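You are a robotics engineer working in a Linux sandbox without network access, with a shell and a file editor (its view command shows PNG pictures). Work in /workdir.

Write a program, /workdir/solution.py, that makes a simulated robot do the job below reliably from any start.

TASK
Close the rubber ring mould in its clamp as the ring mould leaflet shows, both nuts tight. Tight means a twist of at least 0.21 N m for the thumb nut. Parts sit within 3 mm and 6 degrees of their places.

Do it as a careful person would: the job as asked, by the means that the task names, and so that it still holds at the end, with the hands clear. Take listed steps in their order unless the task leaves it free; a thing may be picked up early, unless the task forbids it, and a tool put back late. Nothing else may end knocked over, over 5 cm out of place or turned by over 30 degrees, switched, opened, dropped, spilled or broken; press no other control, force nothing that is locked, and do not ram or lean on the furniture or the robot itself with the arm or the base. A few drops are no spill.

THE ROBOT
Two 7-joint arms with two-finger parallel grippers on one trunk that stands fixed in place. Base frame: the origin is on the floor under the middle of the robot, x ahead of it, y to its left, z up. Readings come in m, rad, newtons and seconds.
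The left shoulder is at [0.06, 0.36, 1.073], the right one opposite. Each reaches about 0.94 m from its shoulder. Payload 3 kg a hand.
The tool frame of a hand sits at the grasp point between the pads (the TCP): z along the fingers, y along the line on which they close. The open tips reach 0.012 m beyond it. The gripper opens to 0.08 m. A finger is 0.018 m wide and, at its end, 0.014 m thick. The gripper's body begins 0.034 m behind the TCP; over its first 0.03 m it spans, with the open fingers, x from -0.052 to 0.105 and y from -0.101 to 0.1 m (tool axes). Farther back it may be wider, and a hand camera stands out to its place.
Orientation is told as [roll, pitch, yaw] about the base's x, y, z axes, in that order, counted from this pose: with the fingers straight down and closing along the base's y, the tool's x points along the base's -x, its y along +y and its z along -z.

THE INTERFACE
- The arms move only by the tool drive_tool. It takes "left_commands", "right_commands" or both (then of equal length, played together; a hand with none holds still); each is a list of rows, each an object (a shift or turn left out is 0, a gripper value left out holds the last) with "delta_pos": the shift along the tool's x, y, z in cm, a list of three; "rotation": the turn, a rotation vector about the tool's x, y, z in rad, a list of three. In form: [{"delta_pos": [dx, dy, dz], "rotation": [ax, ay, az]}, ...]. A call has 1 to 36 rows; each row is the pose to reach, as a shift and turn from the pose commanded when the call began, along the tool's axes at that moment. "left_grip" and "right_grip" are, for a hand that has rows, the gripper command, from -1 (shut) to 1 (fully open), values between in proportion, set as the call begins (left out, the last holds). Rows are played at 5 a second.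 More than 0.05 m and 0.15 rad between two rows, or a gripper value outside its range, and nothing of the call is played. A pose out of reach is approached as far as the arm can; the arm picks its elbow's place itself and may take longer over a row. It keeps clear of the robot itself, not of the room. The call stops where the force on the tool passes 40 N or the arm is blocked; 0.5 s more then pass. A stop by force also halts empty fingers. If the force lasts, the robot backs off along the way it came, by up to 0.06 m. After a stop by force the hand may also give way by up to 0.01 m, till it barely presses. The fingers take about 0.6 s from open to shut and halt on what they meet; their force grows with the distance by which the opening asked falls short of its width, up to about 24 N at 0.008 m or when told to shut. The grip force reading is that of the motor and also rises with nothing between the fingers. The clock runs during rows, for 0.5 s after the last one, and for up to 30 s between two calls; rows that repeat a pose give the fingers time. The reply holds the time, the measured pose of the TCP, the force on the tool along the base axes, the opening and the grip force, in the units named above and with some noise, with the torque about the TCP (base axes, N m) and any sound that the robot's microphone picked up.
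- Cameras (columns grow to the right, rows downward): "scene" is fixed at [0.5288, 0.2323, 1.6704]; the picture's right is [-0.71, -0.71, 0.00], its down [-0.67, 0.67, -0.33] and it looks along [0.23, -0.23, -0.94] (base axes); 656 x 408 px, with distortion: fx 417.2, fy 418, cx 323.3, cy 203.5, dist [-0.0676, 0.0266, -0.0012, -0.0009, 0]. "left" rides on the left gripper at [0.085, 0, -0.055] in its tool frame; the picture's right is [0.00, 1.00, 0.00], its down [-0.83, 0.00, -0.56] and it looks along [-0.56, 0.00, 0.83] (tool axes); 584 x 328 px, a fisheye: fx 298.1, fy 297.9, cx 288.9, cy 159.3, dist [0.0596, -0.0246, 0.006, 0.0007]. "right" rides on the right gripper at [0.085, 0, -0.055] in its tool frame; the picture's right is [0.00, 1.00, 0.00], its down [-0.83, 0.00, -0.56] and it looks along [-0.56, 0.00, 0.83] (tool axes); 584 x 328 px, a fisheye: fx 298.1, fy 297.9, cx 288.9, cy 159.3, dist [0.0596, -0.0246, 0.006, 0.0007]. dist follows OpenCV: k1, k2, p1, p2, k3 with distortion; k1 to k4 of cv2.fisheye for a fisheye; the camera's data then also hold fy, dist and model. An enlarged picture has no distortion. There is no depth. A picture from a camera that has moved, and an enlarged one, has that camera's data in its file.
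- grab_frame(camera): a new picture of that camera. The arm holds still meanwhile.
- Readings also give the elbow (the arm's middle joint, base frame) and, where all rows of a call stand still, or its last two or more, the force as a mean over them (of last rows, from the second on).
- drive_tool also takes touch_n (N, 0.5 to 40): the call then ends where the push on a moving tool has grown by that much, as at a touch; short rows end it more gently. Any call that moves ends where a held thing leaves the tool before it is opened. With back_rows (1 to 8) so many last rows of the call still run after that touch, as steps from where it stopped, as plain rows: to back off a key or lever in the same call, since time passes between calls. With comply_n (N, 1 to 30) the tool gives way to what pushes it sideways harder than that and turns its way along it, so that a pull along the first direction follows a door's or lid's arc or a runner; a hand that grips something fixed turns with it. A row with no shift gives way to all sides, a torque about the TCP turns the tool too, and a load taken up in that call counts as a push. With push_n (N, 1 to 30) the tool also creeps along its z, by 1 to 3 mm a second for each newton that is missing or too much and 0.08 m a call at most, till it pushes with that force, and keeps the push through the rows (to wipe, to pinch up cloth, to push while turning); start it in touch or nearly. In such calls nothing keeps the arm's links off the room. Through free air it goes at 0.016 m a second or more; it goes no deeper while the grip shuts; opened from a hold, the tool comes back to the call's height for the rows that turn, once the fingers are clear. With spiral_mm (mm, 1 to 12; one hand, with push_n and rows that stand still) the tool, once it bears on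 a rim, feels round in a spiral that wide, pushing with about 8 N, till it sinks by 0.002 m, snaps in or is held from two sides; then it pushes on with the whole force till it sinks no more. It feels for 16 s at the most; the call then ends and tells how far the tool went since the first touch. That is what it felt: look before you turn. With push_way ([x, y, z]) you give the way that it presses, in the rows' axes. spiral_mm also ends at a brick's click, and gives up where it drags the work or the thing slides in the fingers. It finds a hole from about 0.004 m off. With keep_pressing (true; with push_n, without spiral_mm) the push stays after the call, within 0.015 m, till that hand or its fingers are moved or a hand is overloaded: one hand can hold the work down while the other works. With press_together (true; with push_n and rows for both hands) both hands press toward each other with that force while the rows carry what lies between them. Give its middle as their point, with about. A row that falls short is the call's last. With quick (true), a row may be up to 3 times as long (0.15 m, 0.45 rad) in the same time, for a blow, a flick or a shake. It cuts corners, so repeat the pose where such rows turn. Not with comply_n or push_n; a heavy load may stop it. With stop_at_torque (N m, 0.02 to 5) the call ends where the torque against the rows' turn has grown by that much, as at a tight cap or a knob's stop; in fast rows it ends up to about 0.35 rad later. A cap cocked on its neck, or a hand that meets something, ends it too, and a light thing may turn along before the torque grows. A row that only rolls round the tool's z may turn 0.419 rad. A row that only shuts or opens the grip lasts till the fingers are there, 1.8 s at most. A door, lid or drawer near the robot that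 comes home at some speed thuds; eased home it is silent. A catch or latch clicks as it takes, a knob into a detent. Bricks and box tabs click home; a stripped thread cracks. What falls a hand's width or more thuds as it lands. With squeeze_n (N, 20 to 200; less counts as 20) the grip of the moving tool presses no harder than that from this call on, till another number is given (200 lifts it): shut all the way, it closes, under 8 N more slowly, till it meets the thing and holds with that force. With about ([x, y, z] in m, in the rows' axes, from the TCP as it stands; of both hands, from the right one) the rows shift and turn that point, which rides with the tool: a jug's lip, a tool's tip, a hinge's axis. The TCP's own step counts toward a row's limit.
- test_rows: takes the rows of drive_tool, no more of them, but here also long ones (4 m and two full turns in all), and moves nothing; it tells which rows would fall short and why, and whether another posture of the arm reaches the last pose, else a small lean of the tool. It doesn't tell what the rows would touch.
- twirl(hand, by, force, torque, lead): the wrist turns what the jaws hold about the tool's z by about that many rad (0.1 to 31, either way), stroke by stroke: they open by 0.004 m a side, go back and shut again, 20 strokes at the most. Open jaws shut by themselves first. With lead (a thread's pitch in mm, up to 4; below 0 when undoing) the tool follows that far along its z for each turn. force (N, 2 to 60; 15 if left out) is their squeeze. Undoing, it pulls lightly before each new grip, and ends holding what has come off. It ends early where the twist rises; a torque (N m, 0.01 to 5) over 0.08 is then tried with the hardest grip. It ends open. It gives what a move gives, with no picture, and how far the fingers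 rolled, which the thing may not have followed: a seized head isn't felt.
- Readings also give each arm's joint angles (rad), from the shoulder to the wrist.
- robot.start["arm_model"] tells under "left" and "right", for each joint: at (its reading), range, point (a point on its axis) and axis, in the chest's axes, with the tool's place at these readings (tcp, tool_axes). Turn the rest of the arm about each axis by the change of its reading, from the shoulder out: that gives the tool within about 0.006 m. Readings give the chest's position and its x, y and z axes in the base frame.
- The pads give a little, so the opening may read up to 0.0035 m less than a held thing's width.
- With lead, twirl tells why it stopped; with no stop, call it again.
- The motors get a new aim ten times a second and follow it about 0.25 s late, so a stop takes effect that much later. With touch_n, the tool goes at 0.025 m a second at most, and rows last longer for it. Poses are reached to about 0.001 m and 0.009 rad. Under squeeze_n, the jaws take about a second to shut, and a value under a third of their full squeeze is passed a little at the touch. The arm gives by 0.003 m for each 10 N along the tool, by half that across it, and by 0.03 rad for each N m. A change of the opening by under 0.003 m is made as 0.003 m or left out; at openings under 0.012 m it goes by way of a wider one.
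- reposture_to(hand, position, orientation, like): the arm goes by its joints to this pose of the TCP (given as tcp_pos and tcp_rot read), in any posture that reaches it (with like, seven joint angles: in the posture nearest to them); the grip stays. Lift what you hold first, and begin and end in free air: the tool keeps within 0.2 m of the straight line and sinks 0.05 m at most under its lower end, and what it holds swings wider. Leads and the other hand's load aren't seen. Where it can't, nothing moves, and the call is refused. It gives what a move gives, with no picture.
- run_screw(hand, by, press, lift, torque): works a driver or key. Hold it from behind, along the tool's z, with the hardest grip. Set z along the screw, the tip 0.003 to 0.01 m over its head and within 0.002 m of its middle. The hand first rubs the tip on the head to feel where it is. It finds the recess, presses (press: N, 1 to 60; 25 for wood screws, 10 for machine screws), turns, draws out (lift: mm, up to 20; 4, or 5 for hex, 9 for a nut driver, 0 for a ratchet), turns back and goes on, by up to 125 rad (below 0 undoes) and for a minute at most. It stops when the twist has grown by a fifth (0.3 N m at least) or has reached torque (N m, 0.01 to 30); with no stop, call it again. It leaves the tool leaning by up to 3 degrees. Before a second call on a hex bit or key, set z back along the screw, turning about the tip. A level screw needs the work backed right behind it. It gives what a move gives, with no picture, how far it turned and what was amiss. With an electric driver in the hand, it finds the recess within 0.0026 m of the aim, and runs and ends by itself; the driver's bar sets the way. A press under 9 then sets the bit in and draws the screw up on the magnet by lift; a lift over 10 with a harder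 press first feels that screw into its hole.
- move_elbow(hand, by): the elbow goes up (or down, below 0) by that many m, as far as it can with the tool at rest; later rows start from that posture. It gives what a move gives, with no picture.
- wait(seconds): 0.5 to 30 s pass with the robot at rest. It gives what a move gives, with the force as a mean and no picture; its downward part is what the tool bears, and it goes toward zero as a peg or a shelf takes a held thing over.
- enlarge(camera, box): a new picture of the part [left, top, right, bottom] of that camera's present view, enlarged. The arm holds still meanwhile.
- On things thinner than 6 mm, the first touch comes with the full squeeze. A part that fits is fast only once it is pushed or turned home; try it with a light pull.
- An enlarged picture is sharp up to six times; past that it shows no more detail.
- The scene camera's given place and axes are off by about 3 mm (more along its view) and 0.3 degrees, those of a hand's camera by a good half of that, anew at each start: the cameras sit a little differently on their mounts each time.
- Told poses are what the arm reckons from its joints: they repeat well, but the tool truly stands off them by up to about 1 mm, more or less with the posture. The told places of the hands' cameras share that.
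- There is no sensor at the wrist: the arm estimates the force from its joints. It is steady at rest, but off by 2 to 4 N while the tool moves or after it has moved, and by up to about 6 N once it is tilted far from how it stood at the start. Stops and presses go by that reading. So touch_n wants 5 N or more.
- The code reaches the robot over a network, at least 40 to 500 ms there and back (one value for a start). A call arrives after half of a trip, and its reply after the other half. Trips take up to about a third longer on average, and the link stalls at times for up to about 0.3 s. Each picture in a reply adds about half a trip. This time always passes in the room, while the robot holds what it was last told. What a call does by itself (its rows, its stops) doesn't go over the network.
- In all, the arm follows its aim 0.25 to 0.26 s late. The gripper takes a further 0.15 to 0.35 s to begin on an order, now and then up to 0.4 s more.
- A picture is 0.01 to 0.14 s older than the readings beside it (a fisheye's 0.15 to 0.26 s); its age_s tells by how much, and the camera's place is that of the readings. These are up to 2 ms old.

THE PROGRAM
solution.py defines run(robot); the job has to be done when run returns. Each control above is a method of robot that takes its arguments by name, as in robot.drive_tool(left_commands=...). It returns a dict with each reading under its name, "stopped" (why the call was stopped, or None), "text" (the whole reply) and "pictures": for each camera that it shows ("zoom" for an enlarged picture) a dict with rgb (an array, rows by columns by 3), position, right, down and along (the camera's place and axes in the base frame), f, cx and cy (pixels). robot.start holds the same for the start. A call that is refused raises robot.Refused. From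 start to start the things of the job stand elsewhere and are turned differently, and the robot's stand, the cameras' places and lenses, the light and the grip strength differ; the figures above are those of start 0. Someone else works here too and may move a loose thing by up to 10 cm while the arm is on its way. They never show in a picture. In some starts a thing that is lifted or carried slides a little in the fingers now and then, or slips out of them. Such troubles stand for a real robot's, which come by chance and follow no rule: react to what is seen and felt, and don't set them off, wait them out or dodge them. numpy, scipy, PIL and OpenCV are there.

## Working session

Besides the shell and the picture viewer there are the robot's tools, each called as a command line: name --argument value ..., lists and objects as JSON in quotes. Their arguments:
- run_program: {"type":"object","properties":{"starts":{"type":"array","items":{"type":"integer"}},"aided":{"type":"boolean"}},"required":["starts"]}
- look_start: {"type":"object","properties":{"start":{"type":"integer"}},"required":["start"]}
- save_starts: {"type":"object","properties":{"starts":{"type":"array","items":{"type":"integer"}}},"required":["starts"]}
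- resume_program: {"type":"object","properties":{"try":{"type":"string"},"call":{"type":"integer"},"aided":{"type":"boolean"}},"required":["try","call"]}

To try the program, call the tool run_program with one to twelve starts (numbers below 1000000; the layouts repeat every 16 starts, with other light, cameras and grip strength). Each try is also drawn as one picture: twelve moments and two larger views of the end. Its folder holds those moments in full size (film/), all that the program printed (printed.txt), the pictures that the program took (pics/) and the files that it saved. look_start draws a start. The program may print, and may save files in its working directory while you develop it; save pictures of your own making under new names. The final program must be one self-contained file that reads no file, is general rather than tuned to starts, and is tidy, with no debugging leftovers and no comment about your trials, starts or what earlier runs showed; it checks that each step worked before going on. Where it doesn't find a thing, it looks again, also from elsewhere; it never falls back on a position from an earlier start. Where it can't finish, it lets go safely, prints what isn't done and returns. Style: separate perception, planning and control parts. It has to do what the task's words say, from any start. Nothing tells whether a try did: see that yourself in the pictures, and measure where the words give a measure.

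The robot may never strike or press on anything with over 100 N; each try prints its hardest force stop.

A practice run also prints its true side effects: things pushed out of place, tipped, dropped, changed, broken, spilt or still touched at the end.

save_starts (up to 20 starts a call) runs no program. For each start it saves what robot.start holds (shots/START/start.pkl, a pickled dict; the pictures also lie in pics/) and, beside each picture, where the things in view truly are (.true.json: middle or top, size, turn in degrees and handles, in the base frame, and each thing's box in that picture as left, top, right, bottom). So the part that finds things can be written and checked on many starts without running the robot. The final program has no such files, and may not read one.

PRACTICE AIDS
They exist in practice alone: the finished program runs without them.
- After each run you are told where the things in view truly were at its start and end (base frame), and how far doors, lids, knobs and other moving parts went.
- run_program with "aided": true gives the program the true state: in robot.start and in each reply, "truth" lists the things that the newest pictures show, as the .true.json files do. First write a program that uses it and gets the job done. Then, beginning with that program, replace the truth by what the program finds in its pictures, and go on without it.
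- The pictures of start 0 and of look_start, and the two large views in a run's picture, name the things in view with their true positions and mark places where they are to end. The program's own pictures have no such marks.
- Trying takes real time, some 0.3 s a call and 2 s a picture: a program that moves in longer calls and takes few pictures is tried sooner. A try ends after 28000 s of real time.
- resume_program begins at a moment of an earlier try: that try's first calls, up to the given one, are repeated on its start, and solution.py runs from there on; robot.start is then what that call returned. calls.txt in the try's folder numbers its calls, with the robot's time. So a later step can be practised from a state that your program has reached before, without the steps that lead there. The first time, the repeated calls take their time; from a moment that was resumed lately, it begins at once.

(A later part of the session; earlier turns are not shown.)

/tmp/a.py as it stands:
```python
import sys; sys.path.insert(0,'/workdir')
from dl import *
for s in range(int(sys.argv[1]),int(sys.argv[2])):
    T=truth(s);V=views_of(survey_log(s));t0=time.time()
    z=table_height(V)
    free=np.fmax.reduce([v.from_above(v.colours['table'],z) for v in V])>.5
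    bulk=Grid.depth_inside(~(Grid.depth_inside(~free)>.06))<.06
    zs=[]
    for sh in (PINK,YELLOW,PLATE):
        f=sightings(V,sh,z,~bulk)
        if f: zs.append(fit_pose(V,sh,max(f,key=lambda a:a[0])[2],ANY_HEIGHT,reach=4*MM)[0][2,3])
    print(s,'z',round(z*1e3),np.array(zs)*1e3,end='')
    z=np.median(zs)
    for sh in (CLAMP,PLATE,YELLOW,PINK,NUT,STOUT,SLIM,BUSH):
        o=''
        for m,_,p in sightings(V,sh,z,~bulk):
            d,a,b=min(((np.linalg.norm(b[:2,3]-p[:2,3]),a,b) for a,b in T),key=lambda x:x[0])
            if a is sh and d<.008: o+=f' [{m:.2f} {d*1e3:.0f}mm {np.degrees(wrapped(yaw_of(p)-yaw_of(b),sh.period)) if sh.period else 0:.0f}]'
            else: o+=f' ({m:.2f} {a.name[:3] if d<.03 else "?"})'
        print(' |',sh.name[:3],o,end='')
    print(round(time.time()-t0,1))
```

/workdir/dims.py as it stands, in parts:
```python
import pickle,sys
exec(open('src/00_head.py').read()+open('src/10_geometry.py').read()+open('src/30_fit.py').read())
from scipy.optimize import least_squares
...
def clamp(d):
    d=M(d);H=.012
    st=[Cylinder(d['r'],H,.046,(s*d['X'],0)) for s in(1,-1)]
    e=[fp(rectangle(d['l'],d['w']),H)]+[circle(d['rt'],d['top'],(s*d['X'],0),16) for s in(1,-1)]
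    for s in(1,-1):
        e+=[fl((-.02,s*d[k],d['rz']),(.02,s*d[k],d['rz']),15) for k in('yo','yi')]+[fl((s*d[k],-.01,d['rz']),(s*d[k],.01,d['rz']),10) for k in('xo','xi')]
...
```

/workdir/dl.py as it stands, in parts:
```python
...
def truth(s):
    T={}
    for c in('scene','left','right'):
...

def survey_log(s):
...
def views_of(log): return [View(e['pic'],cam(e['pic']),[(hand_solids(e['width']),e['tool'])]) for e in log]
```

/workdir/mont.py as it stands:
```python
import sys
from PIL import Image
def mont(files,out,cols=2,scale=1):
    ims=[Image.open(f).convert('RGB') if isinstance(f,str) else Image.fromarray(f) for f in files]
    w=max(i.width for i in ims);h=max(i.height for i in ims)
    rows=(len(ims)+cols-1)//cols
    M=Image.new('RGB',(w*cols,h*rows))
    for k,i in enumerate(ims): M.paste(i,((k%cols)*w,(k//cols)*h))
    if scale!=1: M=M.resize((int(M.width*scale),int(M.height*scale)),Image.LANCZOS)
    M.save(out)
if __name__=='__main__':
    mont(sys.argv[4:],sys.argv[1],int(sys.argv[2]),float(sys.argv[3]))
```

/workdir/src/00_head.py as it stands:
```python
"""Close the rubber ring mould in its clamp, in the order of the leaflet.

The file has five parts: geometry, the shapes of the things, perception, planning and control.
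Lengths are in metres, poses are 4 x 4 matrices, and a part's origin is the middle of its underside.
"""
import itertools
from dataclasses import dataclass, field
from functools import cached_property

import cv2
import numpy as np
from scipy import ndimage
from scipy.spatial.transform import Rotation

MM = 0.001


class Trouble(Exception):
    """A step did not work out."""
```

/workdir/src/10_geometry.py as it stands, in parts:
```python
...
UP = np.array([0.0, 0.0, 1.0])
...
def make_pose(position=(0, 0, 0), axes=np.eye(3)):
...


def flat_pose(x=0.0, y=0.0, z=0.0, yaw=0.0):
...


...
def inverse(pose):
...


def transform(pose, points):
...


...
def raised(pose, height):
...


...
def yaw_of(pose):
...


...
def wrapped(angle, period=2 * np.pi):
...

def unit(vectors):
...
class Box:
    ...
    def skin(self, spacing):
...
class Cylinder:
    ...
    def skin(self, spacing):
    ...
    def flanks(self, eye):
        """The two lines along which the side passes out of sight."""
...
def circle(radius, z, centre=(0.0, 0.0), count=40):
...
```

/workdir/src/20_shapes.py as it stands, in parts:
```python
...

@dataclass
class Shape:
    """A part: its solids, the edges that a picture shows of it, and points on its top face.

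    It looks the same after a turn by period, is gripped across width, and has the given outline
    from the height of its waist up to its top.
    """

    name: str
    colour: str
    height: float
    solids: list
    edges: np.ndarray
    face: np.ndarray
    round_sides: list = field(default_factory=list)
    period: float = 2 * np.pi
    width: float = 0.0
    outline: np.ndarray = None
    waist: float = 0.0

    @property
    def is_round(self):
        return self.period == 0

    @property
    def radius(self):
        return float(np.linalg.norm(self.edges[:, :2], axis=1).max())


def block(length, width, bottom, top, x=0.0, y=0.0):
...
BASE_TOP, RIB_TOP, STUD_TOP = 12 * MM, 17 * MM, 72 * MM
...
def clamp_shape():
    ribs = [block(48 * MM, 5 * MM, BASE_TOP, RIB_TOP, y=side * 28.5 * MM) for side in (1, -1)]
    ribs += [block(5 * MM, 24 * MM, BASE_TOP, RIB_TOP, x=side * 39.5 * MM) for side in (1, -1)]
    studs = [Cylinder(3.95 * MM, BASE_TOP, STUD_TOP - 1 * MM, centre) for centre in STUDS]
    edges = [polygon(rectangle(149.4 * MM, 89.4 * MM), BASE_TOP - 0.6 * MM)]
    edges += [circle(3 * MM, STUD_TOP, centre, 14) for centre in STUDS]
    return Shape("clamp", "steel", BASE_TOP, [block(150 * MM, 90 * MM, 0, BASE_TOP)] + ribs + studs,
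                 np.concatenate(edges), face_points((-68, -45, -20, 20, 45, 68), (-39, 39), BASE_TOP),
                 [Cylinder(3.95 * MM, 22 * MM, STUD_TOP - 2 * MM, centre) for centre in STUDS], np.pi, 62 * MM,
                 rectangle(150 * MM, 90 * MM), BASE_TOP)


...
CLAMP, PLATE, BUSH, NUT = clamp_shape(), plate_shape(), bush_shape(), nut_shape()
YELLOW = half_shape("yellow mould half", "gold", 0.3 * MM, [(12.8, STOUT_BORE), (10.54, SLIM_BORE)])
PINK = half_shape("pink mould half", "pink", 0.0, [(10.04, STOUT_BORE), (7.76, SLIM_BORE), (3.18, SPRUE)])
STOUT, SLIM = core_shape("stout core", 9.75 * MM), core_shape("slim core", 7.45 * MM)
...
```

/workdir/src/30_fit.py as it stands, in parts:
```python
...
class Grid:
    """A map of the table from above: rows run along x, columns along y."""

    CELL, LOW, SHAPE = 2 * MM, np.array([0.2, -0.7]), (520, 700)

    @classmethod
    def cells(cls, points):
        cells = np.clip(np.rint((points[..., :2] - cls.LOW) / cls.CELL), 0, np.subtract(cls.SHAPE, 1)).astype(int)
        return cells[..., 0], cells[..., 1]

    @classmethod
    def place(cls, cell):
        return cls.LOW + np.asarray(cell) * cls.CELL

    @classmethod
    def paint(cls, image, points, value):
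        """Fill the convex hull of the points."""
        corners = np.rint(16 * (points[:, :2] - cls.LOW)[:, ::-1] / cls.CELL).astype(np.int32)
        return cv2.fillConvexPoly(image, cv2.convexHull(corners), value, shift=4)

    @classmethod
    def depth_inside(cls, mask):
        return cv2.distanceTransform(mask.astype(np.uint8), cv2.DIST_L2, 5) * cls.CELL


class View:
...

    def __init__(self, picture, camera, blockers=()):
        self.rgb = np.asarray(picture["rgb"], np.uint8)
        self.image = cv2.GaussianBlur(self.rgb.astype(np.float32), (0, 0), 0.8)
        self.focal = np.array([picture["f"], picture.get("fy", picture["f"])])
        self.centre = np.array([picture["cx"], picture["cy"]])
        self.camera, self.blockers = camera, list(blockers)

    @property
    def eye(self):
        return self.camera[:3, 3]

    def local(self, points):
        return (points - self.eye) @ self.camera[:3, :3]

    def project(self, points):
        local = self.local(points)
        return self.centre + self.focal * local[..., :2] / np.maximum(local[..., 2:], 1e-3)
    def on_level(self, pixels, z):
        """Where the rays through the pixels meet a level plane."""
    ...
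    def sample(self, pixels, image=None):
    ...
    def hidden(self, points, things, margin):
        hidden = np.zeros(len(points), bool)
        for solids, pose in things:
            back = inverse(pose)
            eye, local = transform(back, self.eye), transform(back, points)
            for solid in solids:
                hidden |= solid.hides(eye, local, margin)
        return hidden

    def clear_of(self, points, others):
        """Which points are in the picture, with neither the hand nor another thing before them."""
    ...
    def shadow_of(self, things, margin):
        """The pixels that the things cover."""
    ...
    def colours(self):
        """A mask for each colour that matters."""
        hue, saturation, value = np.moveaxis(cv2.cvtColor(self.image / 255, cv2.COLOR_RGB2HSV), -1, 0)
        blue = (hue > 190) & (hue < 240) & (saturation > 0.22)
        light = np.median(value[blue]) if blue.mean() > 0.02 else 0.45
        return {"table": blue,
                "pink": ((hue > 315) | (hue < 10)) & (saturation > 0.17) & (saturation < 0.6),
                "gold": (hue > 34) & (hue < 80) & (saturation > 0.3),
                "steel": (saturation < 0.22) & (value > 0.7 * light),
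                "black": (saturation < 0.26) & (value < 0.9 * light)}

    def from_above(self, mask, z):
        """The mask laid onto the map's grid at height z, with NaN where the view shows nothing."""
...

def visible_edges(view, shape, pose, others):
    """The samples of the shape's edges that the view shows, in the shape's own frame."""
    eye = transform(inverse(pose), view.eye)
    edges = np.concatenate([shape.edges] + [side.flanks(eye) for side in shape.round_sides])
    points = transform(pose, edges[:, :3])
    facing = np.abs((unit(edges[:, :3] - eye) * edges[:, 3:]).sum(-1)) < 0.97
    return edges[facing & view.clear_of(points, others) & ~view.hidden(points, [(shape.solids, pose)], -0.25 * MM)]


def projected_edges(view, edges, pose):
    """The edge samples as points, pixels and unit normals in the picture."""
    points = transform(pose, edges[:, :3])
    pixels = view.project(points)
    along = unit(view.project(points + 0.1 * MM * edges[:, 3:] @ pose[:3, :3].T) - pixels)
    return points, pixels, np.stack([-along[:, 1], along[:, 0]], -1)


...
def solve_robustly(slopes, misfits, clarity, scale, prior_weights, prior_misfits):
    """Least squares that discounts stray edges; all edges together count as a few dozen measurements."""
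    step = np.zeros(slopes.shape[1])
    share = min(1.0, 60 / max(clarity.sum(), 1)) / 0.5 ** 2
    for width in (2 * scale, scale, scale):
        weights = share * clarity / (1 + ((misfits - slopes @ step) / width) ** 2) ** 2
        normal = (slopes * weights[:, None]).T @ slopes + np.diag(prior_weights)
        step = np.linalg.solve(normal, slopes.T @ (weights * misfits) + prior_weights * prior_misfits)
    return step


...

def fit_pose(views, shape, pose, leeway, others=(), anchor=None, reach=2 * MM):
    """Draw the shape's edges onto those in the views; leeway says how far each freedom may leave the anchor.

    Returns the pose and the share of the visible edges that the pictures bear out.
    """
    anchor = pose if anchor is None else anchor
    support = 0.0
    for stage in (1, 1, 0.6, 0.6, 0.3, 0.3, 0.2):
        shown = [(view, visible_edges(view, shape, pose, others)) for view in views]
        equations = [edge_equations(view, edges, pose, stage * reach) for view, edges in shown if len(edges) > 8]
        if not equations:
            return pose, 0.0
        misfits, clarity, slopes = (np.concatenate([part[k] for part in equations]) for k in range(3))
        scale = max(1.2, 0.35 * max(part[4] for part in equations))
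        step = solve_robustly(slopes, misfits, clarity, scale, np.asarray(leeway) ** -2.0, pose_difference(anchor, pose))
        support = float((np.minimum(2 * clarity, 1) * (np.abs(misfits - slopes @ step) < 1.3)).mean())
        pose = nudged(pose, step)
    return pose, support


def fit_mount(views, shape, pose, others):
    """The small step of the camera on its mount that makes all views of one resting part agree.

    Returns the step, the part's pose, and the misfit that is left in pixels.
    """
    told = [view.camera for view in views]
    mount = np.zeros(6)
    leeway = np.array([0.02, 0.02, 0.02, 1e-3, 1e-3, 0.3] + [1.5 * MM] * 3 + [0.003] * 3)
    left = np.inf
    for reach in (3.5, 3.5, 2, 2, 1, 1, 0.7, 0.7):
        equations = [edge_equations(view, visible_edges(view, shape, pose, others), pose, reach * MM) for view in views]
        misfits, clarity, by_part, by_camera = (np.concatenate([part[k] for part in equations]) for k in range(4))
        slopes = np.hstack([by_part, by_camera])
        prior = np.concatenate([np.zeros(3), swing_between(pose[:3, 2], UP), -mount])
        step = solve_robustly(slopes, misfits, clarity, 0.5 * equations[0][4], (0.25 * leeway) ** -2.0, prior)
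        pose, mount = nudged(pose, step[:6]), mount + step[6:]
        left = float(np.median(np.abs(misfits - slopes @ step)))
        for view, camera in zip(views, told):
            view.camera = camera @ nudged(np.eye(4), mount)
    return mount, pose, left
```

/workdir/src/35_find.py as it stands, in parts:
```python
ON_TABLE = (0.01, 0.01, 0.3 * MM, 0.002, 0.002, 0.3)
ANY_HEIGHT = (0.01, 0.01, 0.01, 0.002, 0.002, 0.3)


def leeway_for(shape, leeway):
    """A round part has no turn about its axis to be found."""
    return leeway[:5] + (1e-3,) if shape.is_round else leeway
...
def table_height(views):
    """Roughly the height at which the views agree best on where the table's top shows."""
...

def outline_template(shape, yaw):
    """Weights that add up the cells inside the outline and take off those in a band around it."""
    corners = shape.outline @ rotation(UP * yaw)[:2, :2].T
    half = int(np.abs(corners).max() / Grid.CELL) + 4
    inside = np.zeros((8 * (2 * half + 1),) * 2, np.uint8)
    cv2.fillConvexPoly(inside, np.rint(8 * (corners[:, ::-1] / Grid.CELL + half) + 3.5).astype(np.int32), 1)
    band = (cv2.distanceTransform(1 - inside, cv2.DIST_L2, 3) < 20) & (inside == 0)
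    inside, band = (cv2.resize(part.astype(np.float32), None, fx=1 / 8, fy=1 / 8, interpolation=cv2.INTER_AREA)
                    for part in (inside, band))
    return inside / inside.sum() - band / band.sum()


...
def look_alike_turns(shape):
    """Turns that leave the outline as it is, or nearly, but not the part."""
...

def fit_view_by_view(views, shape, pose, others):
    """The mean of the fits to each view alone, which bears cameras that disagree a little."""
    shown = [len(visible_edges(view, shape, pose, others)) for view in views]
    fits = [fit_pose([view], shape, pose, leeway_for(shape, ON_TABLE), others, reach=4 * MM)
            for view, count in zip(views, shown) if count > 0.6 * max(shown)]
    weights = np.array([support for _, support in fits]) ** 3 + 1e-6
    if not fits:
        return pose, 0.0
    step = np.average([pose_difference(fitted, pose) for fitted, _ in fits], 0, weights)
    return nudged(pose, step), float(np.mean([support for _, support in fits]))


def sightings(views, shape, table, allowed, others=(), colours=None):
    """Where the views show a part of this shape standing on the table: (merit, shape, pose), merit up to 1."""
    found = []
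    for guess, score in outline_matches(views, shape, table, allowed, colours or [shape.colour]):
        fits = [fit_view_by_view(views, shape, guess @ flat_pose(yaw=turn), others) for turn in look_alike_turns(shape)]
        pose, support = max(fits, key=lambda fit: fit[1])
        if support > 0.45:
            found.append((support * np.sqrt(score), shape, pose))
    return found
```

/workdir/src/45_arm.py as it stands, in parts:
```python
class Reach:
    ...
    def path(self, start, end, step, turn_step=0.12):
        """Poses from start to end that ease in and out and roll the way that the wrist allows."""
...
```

View /workdir/v/c.png

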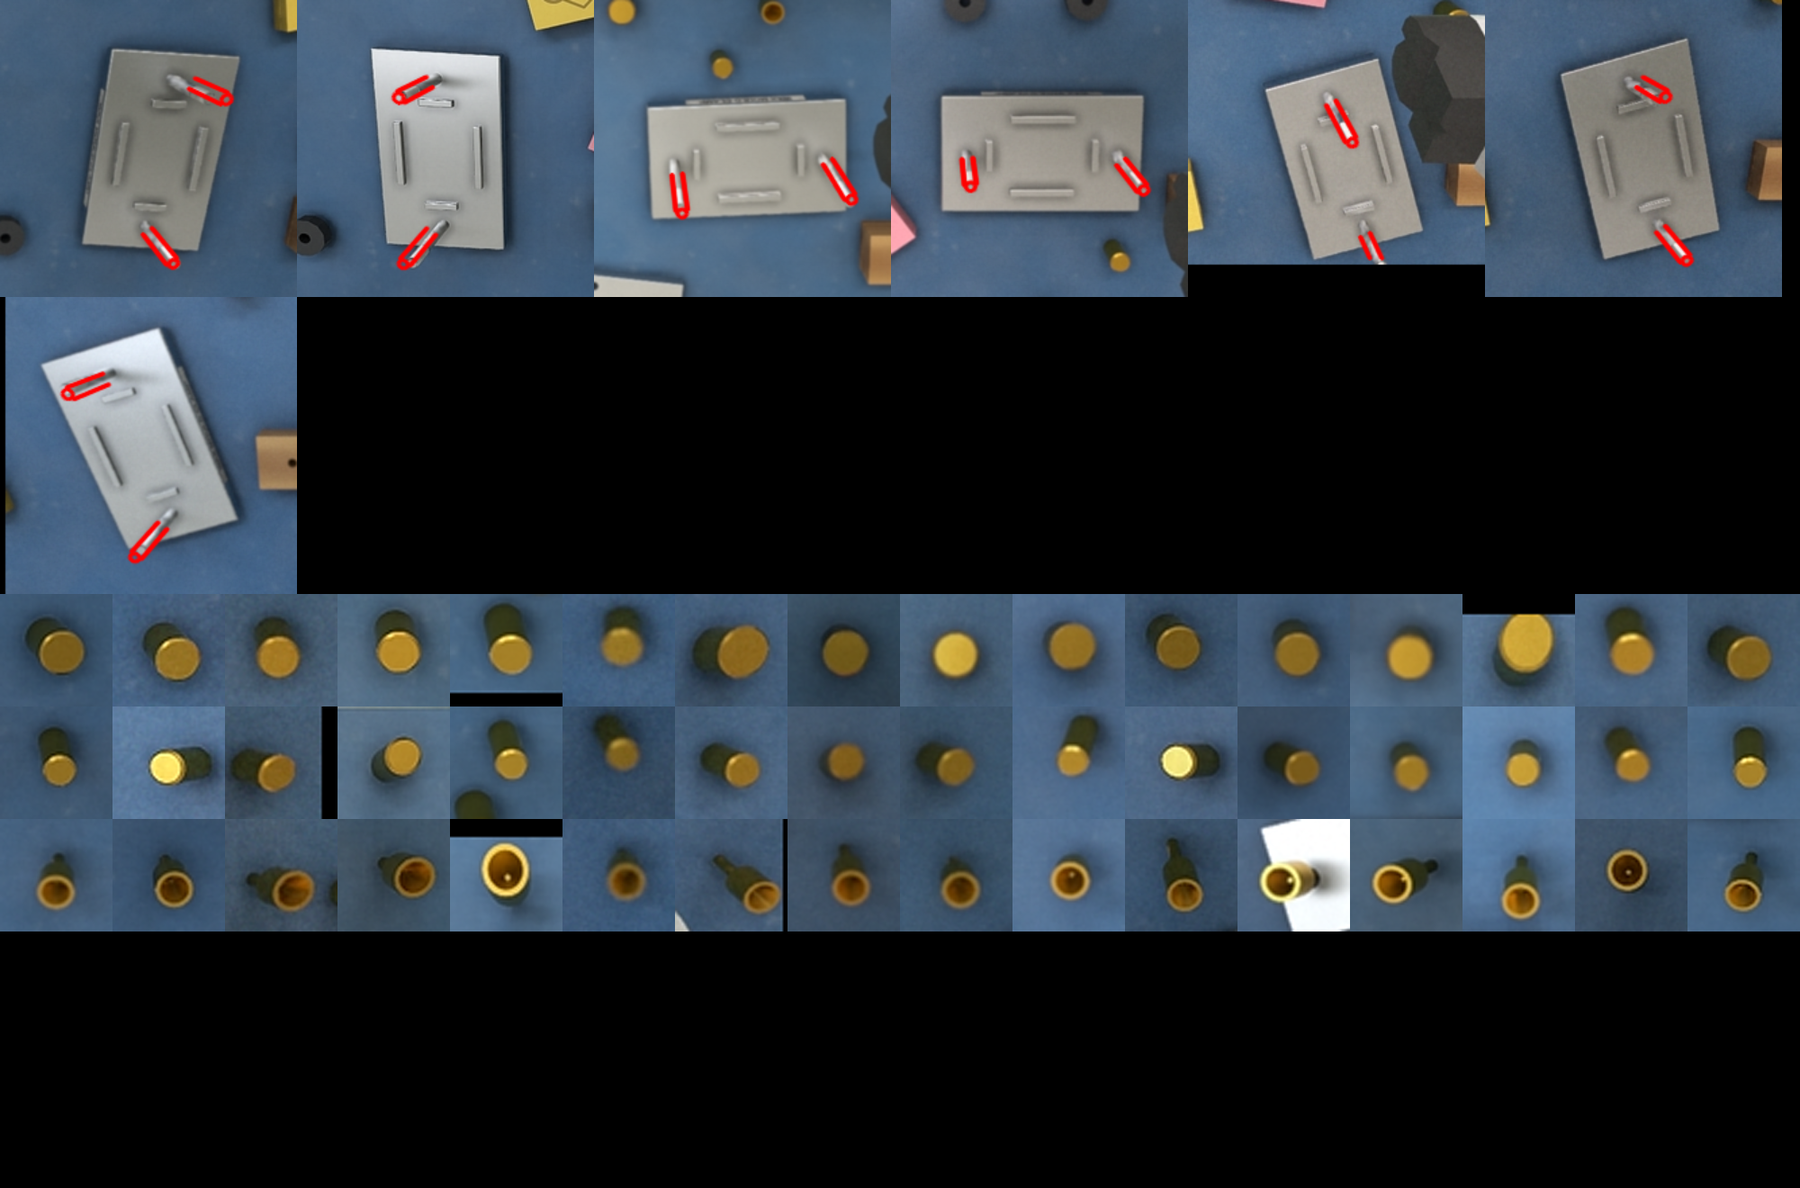

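```bash
cd /workdir && python - <<'E'
s=open('src/20_shapes.py').read()
s=s.replace("[block(150 * MM, 90 * MM, 0, BASE_TOP)] + ribs","[block(149.6 * MM, 89.6 * MM, 0, BASE_TOP - 0.5 * MM)] + ribs")
open('src/20_shapes.py','w').write(s)
s=open('src/30_fit.py').read()
s=s.replace('(hue > 34) & (hue < 80)','(hue > 12) & (hue < 80)')
open('src/30_fit.py','w').write(s)
s=open('src/35_find.py').read()
s=s.replace('''def sightings(''','''def looks_hollow(views, top):
    """Whether a brass part's top has a dark middle, as the bush's funnel has."""
    middle = top + np.concatenate([circle(radius * MM, 0, count=12)[:, :3] for radius in (1, 2.5, 4)])
    rim = top + circle(6.5 * MM, 0, count=24)[:, :3]
    ratios = [np.percentile(view.sample(view.project(middle))[:, 0], 15) / np.median(view.sample(view.project(rim))[:, 0] + 1)
              for view in views if view.clear_of(middle, ()).all()]
    return bool(ratios) and np.median(ratios) < 0.8


def brass_top_agrees(views, shape, pose):
    return not shape.is_round or looks_hollow(views, transform(pose, UP * shape.height)) == (shape is BUSH)


def sightings(''').replace("found.append((support * np.sqrt(score), shape, pose))","found.append((support * np.sqrt(score) * (1 if brass_top_agrees(views, shape, pose) else 0.6), shape, pose))")
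open('src/35_find.py','w').write(s)
E
sed -i 's/for sh in (CLAMP,PLATE,YELLOW,PINK,NUT,STOUT,SLIM,BUSH)/for sh in (CLAMP,YELLOW,STOUT,SLIM,BUSH)/' /tmp/a.py
(python /tmp/a.py 0 8 > /tmp/o1 & python /tmp/a.py 8 16 > /tmp/o2; wait); cat /tmp/o1 /tmp/o2 | sed 's/z .*\] | cla/cla/'
```

```text
0 cla  [0.82 1mm -0] | yel  [0.89 1mm -0] | sto  [0.70 1mm 0] (0.37 sli) (0.30 ?) | sli  [0.79 1mm 0] (0.45 spr) (0.32 ?) | spr  [0.85 1mm 0] (0.24 sli)6.1
1 cla  [0.89 1mm 0] | yel  [0.88 3mm 0] | sto  [0.72 2mm 0] (0.35 ?) | sli  [0.69 0mm 0] (0.41 sto) (0.39 spr) | spr  (0.24 sto) [0.81 1mm 0]5.7
2 cla  [0.87 2mm -0] | yel  [0.83 2mm 0] | sto  [0.77 4mm 0] (0.32 spr) (0.19 spr) | sli  (0.41 spr) (0.38 sto) [0.60 2mm 0] | spr  [0.75 2mm 0]6.2
3 cla  [0.87 2mm 0] | yel  [0.80 1mm 1] | sto  [0.79 2mm 0] | sli  (0.36 sto) [0.62 2mm 0] (0.58 spr) | spr  [0.82 2mm 0]5.9
4 cla  [0.84 1mm 0] | yel  [0.76 0mm 1] | sto  [0.76 2mm 0] | sli  [0.75 1mm 0] | spr  [0.86 1mm 0] (0.23 sli)7.4
5 cla  [0.68 2mm -0] | yel  [0.81 3mm 0] | sto  [0.52 2mm 0] (0.20 spr) | sli  [0.71 3mm 0] (0.39 spr) | spr  [0.80 2mm 0] (0.21 sli)9.0
6 cla  [0.76 4mm 0] | yel  [0.94 2mm -1] | sto  [0.50 3mm 0] | sli  (0.52 spr) [0.51 3mm 0] | spr  [0.41 5mm 0]8.1
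7 cla  [0.87 1mm 0] | yel  [0.90 1mm 0] | sto  [0.83 1mm 0] (0.24 spr) | sli  (0.45 spr) [0.82 1mm 0] | spr  [0.77 2mm 0] (0.41 sli)5.9
8 cla  [0.84 1mm 1] | yel  [0.78 3mm 1] | sto  [0.86 1mm 0] | sli  (0.36 sto) [0.59 1mm 0] (0.32 spr) | spr  [0.87 1mm 0] (0.31 sto)6.9
9 cla  [0.85 1mm -1] | yel  [0.80 2mm -0] | sto  [0.84 3mm 0] (0.35 ?) | sli  [0.48 1mm 0] (0.31 ?) | spr  [0.69 2mm 0]8.8
10 cla  [0.93 2mm 0] | yel  [0.76 3mm 0] | sto  [0.71 3mm 0] | sli  (0.42 sto) (0.47 spr) [0.72 0mm 0] (0.32 ?) | spr  [0.82 3mm 0]9.1
11 cla  [0.80 1mm 0] | yel  [0.84 2mm 0] | sto  [0.75 1mm 0] (0.22 spr) | sli  (0.34 spr) [0.62 2mm 0] | spr  [0.54 1mm 0] (0.25 sto)8.2
12 cla  [0.71 2mm 1] | yel  [0.76 1mm -0] | sto  [0.72 1mm 0] | sli  (0.39 sto) (0.36 spr) [0.57 3mm 0] [0.57 3mm 0] | spr  (0.32 sto) [0.74 3mm 0]7.7
13 cla  [0.89 1mm -0] | yel  [0.91 1mm -0] | sto  [0.69 2mm 0] (0.20 spr) (0.32 sli) (0.36 sli) | sli  (0.46 spr) [0.70 1mm 0] (0.41 sto) | spr  [0.83 2mm 0] (0.26 sto) (0.21 ?)6.2
14 cla  [0.77 4mm 0] | yel  [0.84 3mm 0] | sto  [0.66 4mm 0] | sli  (0.55 spr) [0.59 3mm 0] | spr  [0.91 2mm 0]6.9
15 cla  [0.77 1mm 0] | yel  [0.94 1mm 0] | sto  [0.61 1mm 0] (0.45 spr) (0.30 ?) | sli  (0.41 sto) [0.76 1mm 0] (0.46 spr) | spr  [0.83 1mm 0] (0.28 sli)6.9
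```

```bash
cd /workdir && python - <<'E'
s=open('src/20_shapes.py').read()
s=s.replace('''    waist: float = 0.0

''','''    waist: float = 0.0
    riders: tuple = ()

''',1).replace("    from the height of its waist up to its top.\n","    from the height of its waist up to its top. Riders are other shapes, with their poses, that move with it.\n")
s=s.replace("@dataclass\nclass Shape","@dataclass(eq=False)\nclass Shape")
open('src/20_shapes.py','w').write(s)
s=open('src/00_head.py').read()
s=s.replace("import dataclass, field","import dataclass, field, replace")
open('src/00_head.py','w').write(s)

s=open('src/30_fit.py').read()
a=s.index('def visible_edges');b=s.index('def projected_edges')
s=s[:a]+'''def own_edges(view, shape, pose, others):
    eye = transform(inverse(pose), view.eye)
    edges = np.concatenate([shape.edges] + [side.flanks(eye) for side in shape.round_sides])
    points = transform(pose, edges[:, :3])
    facing = np.abs((unit(edges[:, :3] - eye) * edges[:, 3:]).sum(-1)) < 0.97
    return edges[facing & view.clear_of(points, others) & ~view.hidden(points, [(shape.solids, pose)], -0.25 * MM)]


def visible_edges(view, shape, pose, others):
    """The samples of the edges of the shape and its riders that the view shows, in the shape's own frame."""
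    members = [(shape, np.eye(4)), *shape.riders]
    bodies = [(member.solids, pose @ offset) for member, offset in members]
    shown = []
    for index, (member, offset) in enumerate(members):
        edges = own_edges(view, member, pose @ offset, [*others, *bodies[:index], *bodies[index + 1:]])
        shown.append(np.hstack([transform(offset, edges[:, :3]), edges[:, 3:] @ offset[:3, :3].T]))
    return np.concatenate(shown)


'''+s[b:]
s=s.replace('''        normal = (slopes * weights[:, None]).T @ slopes + np.diag(prior_weights)
        step = np.linalg.solve(normal, slopes.T @ (weights * misfits) + prior_weights * prior_misfits)''','''        normal = (slopes * weights[:, None]).T @ slopes + prior_weights
        step = np.linalg.solve(normal, slopes.T @ (weights * misfits) + prior_weights @ prior_misfits)''')
s=s.replace("anchor=None, reach=2 * MM):","anchor=None, reach=2 * MM, axes=np.eye(3)):")
s=s.replace("leeway says how far each freedom may leave the anchor.\n\n    Returns","leeway says how far the pose may leave the anchor.\n\n    Leeway is three shifts and three turns along the given axes. Returns")
s=s.replace("    support = 0.0\n    for stage","    frame = np.kron(np.eye(2), axes)\n    prior = frame @ np.diag(np.asarray(leeway) ** -2.0) @ frame.T\n    support = 0.0\n    for stage")
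s=s.replace("scale, np.asarray(leeway) ** -2.0, pose_difference","scale, prior, pose_difference")
s=s.replace("(0.25 * leeway) ** -2.0, prior)","np.diag((0.25 * leeway) ** -2.0), prior)")
s=s.replace('''        things = list(others)''','''        things = list(others)''')
s=s.replace('''        hidden = np.zeros(len(points), bool)
        for solids, pose in things:
''','''        hidden = np.zeros(len(points), bool)
        for solids, pose in things:
''')
s=s.replace('''    @property
    def eye(self):''','''    @classmethod
    def imagined(cls, camera, blockers):
        """A blank view of about the field of a hand's camera, to tell what it would show."""
        return cls({"rgb": np.zeros((60, 110, 3)), "f": 50.0, "cx": 55.0, "cy": 30.0}, camera, blockers)

    @property
    def eye(self):''')
open('src/30_fit.py','w').write(s)
E
cat > src/38_scene.py <<'E'
@dataclass(eq=False)
class Thing:
    shape: Shape
    pose: np.ndarray = None

    @property
    def name(self):
        return self.shape.name

    @property
    def position(self):
        return self.pose[:3, 3]

    def covers(self, point, margin):
        local = transform(inverse(self.pose), point)[:2].astype(np.float32)
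        return cv2.pointPolygonTest((self.shape.outline / MM).astype(np.float32), tuple(local / MM), True) > -margin / MM


def nearest_equivalent(shape, pose, former):
    """Of the poses that look the same, the one that is turned least from the former."""
    if former is None or shape.is_round:
        return pose
    turn = yaw_of(former) - yaw_of(pose)
    return pose @ flat_pose(yaw=turn - wrapped(turn, shape.period))


def best_assignment(things, found):
    """For each thing a sighting of its shape or None, no two at one place, with the greatest merit in all."""
    def merit(choice):
        chosen = [sighting for sighting in choice if sighting]
        if any(np.linalg.norm(a[2][:2, 3] - b[2][:2, 3]) < 0.45 * (a[1].width + b[1].width)
               for a, b in itertools.combinations(chosen, 2)):
            return -1.0
        return sum(sighting[0] for sighting in chosen)

    options = [[None] + [sighting for sighting in found if sighting[1] is thing.shape] for thing in things]
    return max(itertools.product(*options), key=merit)


class Scene:
    """What is known of the table and of the things on it."""

    LOW_CLUTTER, TALL_CLUTTER, CLUTTER_SLOPE = 24 * MM, 0.28, 2.8

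    def __init__(self):
        self.clamp, self.yellow, self.stout, self.slim, self.pink, self.plate, self.bush = map(
            Thing, (CLAMP, YELLOW, STOUT, SLIM, PINK, PLATE, BUSH))
        self.nuts = [Thing(NUT), Thing(NUT)]
        self.parts = [self.yellow, self.stout, self.slim, self.pink, self.plate, *self.nuts, self.bush]
        self.mounted, self.held = [], None
        self.table = self.clutter = self.bare = None

    @property
    def stack(self):
        return [self.clamp] + self.mounted

    @property
    def loose(self):
        return [part for part in self.parts if part not in self.mounted and part is not self.held]

    def bodies(self, without=()):
        return [(thing.shape.solids, thing.pose) for thing in [self.clamp] + self.parts
                if thing.pose is not None and thing is not self.held and thing not in without]

    def bodies_near(self, point, without=()):
        return [body for body in self.bodies(without) if np.linalg.norm(body[1][:2, 3] - point[:2]) < 0.2]

    def stack_shape(self):
        back = inverse(self.clamp.pose) if self.mounted else None
        return replace(CLAMP, riders=tuple((part.shape, back @ part.pose) for part in self.mounted))

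    def move_stack(self, pose):
        for part in self.mounted:
            part.pose = pose @ inverse(self.clamp.pose) @ part.pose
        self.clamp.pose = pose

    def set_table(self, z):
        for thing in [self.clamp] + self.parts:
            if thing.pose is not None:
                thing.pose = raised(thing.pose, z - self.table)
        self.table = z

    def measure_table(self, views):
        self.table = table_height(views)
        heights = [fit_pose(views, shape, max(found, key=lambda sighting: sighting[0])[2], ANY_HEIGHT, reach=4 * MM)[0][2, 3]
                   for shape in (YELLOW, PINK, PLATE) if (found := sightings(views, shape, self.table, True))]
        self.table = float(np.median(heights)) if heights else self.table

    def find_stack(self, views):
        """Find the clamp, with all that is mounted in it, wherever it stands in the views."""
        colours = ["steel"] + [part.shape.colour for part in self.mounted]
        shape = self.stack_shape()
        shape.period = 2 * np.pi if self.mounted else np.pi
        found = sightings(views, shape, self.table, True, colours=colours)
        if found:
            self.move_stack(nearest_equivalent(CLAMP, max(found, key=lambda sighting: sighting[0])[2], self.clamp.pose))
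        return bool(found)

    def survey(self, views):
        """Find all things anew; returns those that the views do not show."""
        if self.table is None:
            self.measure_table(views)
        bare = np.fmax.reduce([view.from_above(view.colours["table"], self.table) for view in views]) > 0.5
        off_paper = ~wide_parts(~bare)
        placed = list(self.stack) if self.find_stack(views) else []
        missing = [] if placed else [self.clamp]
        for group in ([PLATE], [YELLOW], [PINK], [NUT], [STOUT, SLIM, BUSH]):
            things = [thing for thing in self.loose if thing.shape in group]
            others = [(thing.shape.solids, thing.pose) for thing in placed]
            found = [sighting for shape in {thing.shape for thing in things}
                     for sighting in sightings(views, shape, self.table, off_paper | (shape.width > NUT.width), others)
                     if not any(other.shape.colour == shape.colour and other.covers(sighting[2][:3, 3], 3 * MM) for other in placed)]
            for thing, sighting in zip(things, best_assignment(things, found)):
                thing.pose = sighting[2] if sighting else None
                (placed if sighting else missing).append(thing)
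        self.map_clutter(views, bare)
        return missing

    def map_clutter(self, views, bare):
        """Heights for all else on the table: small things count as low, wide ones as leaning sheets."""
        layers = [view.from_above(np.where(view.shadow_of(self.bodies(), 5 * MM) & ~view.colours["table"], np.nan,
                                           ~view.colours["table"]), self.table) for view in views]
        seen = np.isfinite(np.fmax.reduce([view.from_above(view.unblocked, self.table) for view in views]))
        strange = ndimage.binary_opening((np.fmin.reduce(layers) > 0.5) | ~seen, iterations=2)
        top = np.zeros(Grid.SHAPE, np.uint8)
        cells = np.argwhere(ndimage.binary_opening(bare, iterations=8))[:, ::-1].astype(np.int32)
        if len(cells):
            cv2.fillConvexPoly(top, cv2.boxPoints(cv2.minAreaRect(cells)).round().astype(np.int32), 1)
        sheets = Grid.depth_inside(~wide_parts(strange & (top > 0))) < 0.03
        slope = np.minimum(self.CLUTTER_SLOPE * Grid.depth_inside(strange), self.TALL_CLUTTER)
        self.clutter = (top * strange * np.maximum(self.LOW_CLUTTER, slope * sheets)).astype(np.float32)
        self.bare = (top > 0) & ~strange

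    def update_loose(self, thing, view):
        """Fit a loose thing close to where it was; returns whether the view bears it out."""
        others = self.bodies_near(thing.position, [thing])
        rivals = [other for other in self.loose if other.shape.is_round] if thing.shape.is_round else [thing]
        fits = {}
        for rival in rivals:
            top = thing.position + UP * thing.shape.height
            start = view.on_level(view.project(top), self.table + rival.shape.height) - UP * rival.shape.height
            guesses = [make_pose(position, thing.pose[:3, :3]) for position in (thing.position, start)[:1 + (rival is not thing)]]
            pose, support = max((fit_any_way_round(view, rival.shape, guess, others) for guess in guesses), key=lambda fit: fit[1])
            fits[rival] = pose, support * (1 if brass_top_agrees([view], rival.shape, pose) else 0.6)
        best = max(fits, key=lambda rival: fits[rival][1] + 0.1 * (rival is thing))
        pose, support = fits[best]
        if support < CLEAR_SUPPORT:
            return False
        if best is not thing:
            thing.pose, best.pose = best.pose, pose
            return False
        thing.pose = nearest_equivalent(thing.shape, pose, thing.pose)
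        return True

    def update_stack(self, views, reach=4 * MM):
        """Fit the clamp and what is mounted close to where they were; returns whether the views bear them out."""
        others = self.bodies_near(self.clamp.position, self.stack)
        pose, support = fit_pose(views, self.stack_shape(), self.clamp.pose, ON_TABLE, others, reach=reach)
        if support < FAIR_SUPPORT:
            return False
        self.move_stack(pose)
        for thing in self.stack:
            others = self.bodies_near(thing.position, [thing])
            shown = max(len(visible_edges(view, thing.shape, thing.pose, others)) for view in views)
            if self.mounted and shown > 0.3 * len(thing.shape.edges):
                pose, support = fit_pose(views, thing.shape, thing.pose, leeway_for(thing.shape, IN_STACK), others, reach=1.5 * MM)
                thing.pose = pose if support > FAIR_SUPPORT else thing.pose
        return True

    def label_share(self, view, side):
        """How much of one long side of the clamp shows paper, where bare steel mirrors the table; None if hidden."""
        points = transform(self.clamp.pose, [(x * MM, side * 45.3 * MM, z * MM) for x in range(-40, 41, 2) for z in (4, 5.5, 7)])
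        points = points[view.clear_of(points, self.bodies_near(self.clamp.position, [self.clamp]))]
        if len(points) < 50:
            return None
        return 1 - float(view.sample(view.project(points), view.colours["table"].astype(np.float32)).mean())
E
python - <<'E'
s=open('/workdir/src/35_find.py').read()
s=s.replace('''ANY_HEIGHT = (0.01, 0.01, 0.01, 0.002, 0.002, 0.3)
''','''ANY_HEIGHT = (0.01, 0.01, 0.01, 0.002, 0.002, 0.3)
IN_STACK = (1 * MM, 1 * MM, 0.1 * MM, 0.001, 0.001, 0.02)
IN_FINGERS = (1.0 * MM, 0.3 * MM, 0.5 * MM, 0.005, 0.03, 0.01)
FAIR_SUPPORT, CLEAR_SUPPORT = 0.42, 0.52
''')
s=s.replace('''def outline_template''','''def wide_parts(mask):
    """The parts of a map's mask that are wider than any part of the mould."""
    return Grid.depth_inside(Grid.depth_inside(mask) <= 0.06) < 0.06


def outline_template''')
s=s.replace('''def fit_view_by_view''','''def fit_any_way_round(view, shape, pose, others):
    fits = [fit_pose([view], shape, pose @ flat_pose(yaw=turn), leeway_for(shape, ON_TABLE), others, reach=4 * MM)
            for turn in look_alike_turns(shape)]
    return max(fits, key=lambda fit: fit[1])


def fit_view_by_view''')
open('/workdir/src/35_find.py','w').write(s)
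E
cat > /tmp/a.py <<'E'
import sys; sys.path.insert(0,'/workdir')
from dl import *
L=[];SC={}
for s in range(int(sys.argv[1]),int(sys.argv[2])):
    T=truth(s);V=views_of(survey_log(s));t0=time.time()
    sc=Scene();m=sc.survey(V)
    e=[min(np.linalg.norm(b[:2,3]-t.pose[:2,3]) for a,b in T if a is t.shape)*1e3 if t.pose is not None else -1 for t in [sc.clamp]+sc.parts]
    print(s,[t.name for t in m],round(sc.table*1e3),np.round(e),round(time.time()-t0,1))
    im=np.zeros(Grid.SHAPE+(3,),np.uint8);im[sc.bare]=(40,70,140);im[sc.clutter>0]=np.stack([100+sc.clutter*550,60+0*sc.clutter,0*sc.clutter],-1)[sc.clutter>0]
    for so,p in sc.bodies():
        for x in so: Grid.paint(im,transform(p,x.skin(.03)),(230,230,230))
    L.append(im[50:470,130:620]);pickle.dump((sc.table,sc.clutter,sc.bare),open(f'/tmp/sc{s}.pkl','wb'))
mont(L,f'v/m{sys.argv[1]}.png',4,1)
E
(python /tmp/a.py 0 8 > /tmp/o1 & python /tmp/a.py 8 16 > /tmp/o2; wait); cat /tmp/o1 /tmp/o2; python mont.py v/a.png 1 0.9 v/m0.png v/m8.png
```

```text
0 [] 744 [1. 1. 1. 1. 1. 1. 0. 1. 1.] 10.2
1 [] 741 [1. 3. 2. 0. 0. 0. 1. 1. 1.] 7.7
2 [] 738 [2. 2. 4. 2. 2. 2. 1. 2. 2.] 9.4
3 [] 740 [2. 1. 2. 2. 2. 1. 2. 2. 2.] 11.9
4 [] 739 [1. 0. 2. 1. 1. 1. 0. 2. 1.] 7.5
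5 [] 736 [2. 3. 2. 3. 4. 2. 3. 4. 2.] 8.4
6 [] 745 [4. 2. 3. 3. 3. 1. 2. 3. 5.] 7.8
7 [] 738 [1. 1. 1. 1. 0. 1. 1. 1. 2.] 9.3
8 [] 739 [1. 3. 1. 1. 1. 1. 1. 1. 1.] 10.1
9 [] 739 [1. 2. 3. 1. 2. 3. 3. 1. 2.] 9.2
10 [] 741 [2. 3. 3. 0. 1. 1. 3. 1. 3.] 9.8
11 [] 739 [1. 2. 1. 2. 4. 0. 2. 1. 1.] 9.7
12 [] 746 [2. 1. 1. 3. 2. 2. 2. 2. 3.] 8.3
13 [] 744 [1. 1. 2. 1. 1. 2. 2. 1. 2.] 8.3
14 [] 746 [4. 3. 4. 3. 3. 3. 4. 2. 2.] 7.5
15 [] 741 [1. 1. 1. 1. 1. 0. 0. 1. 1.] 10.3
```

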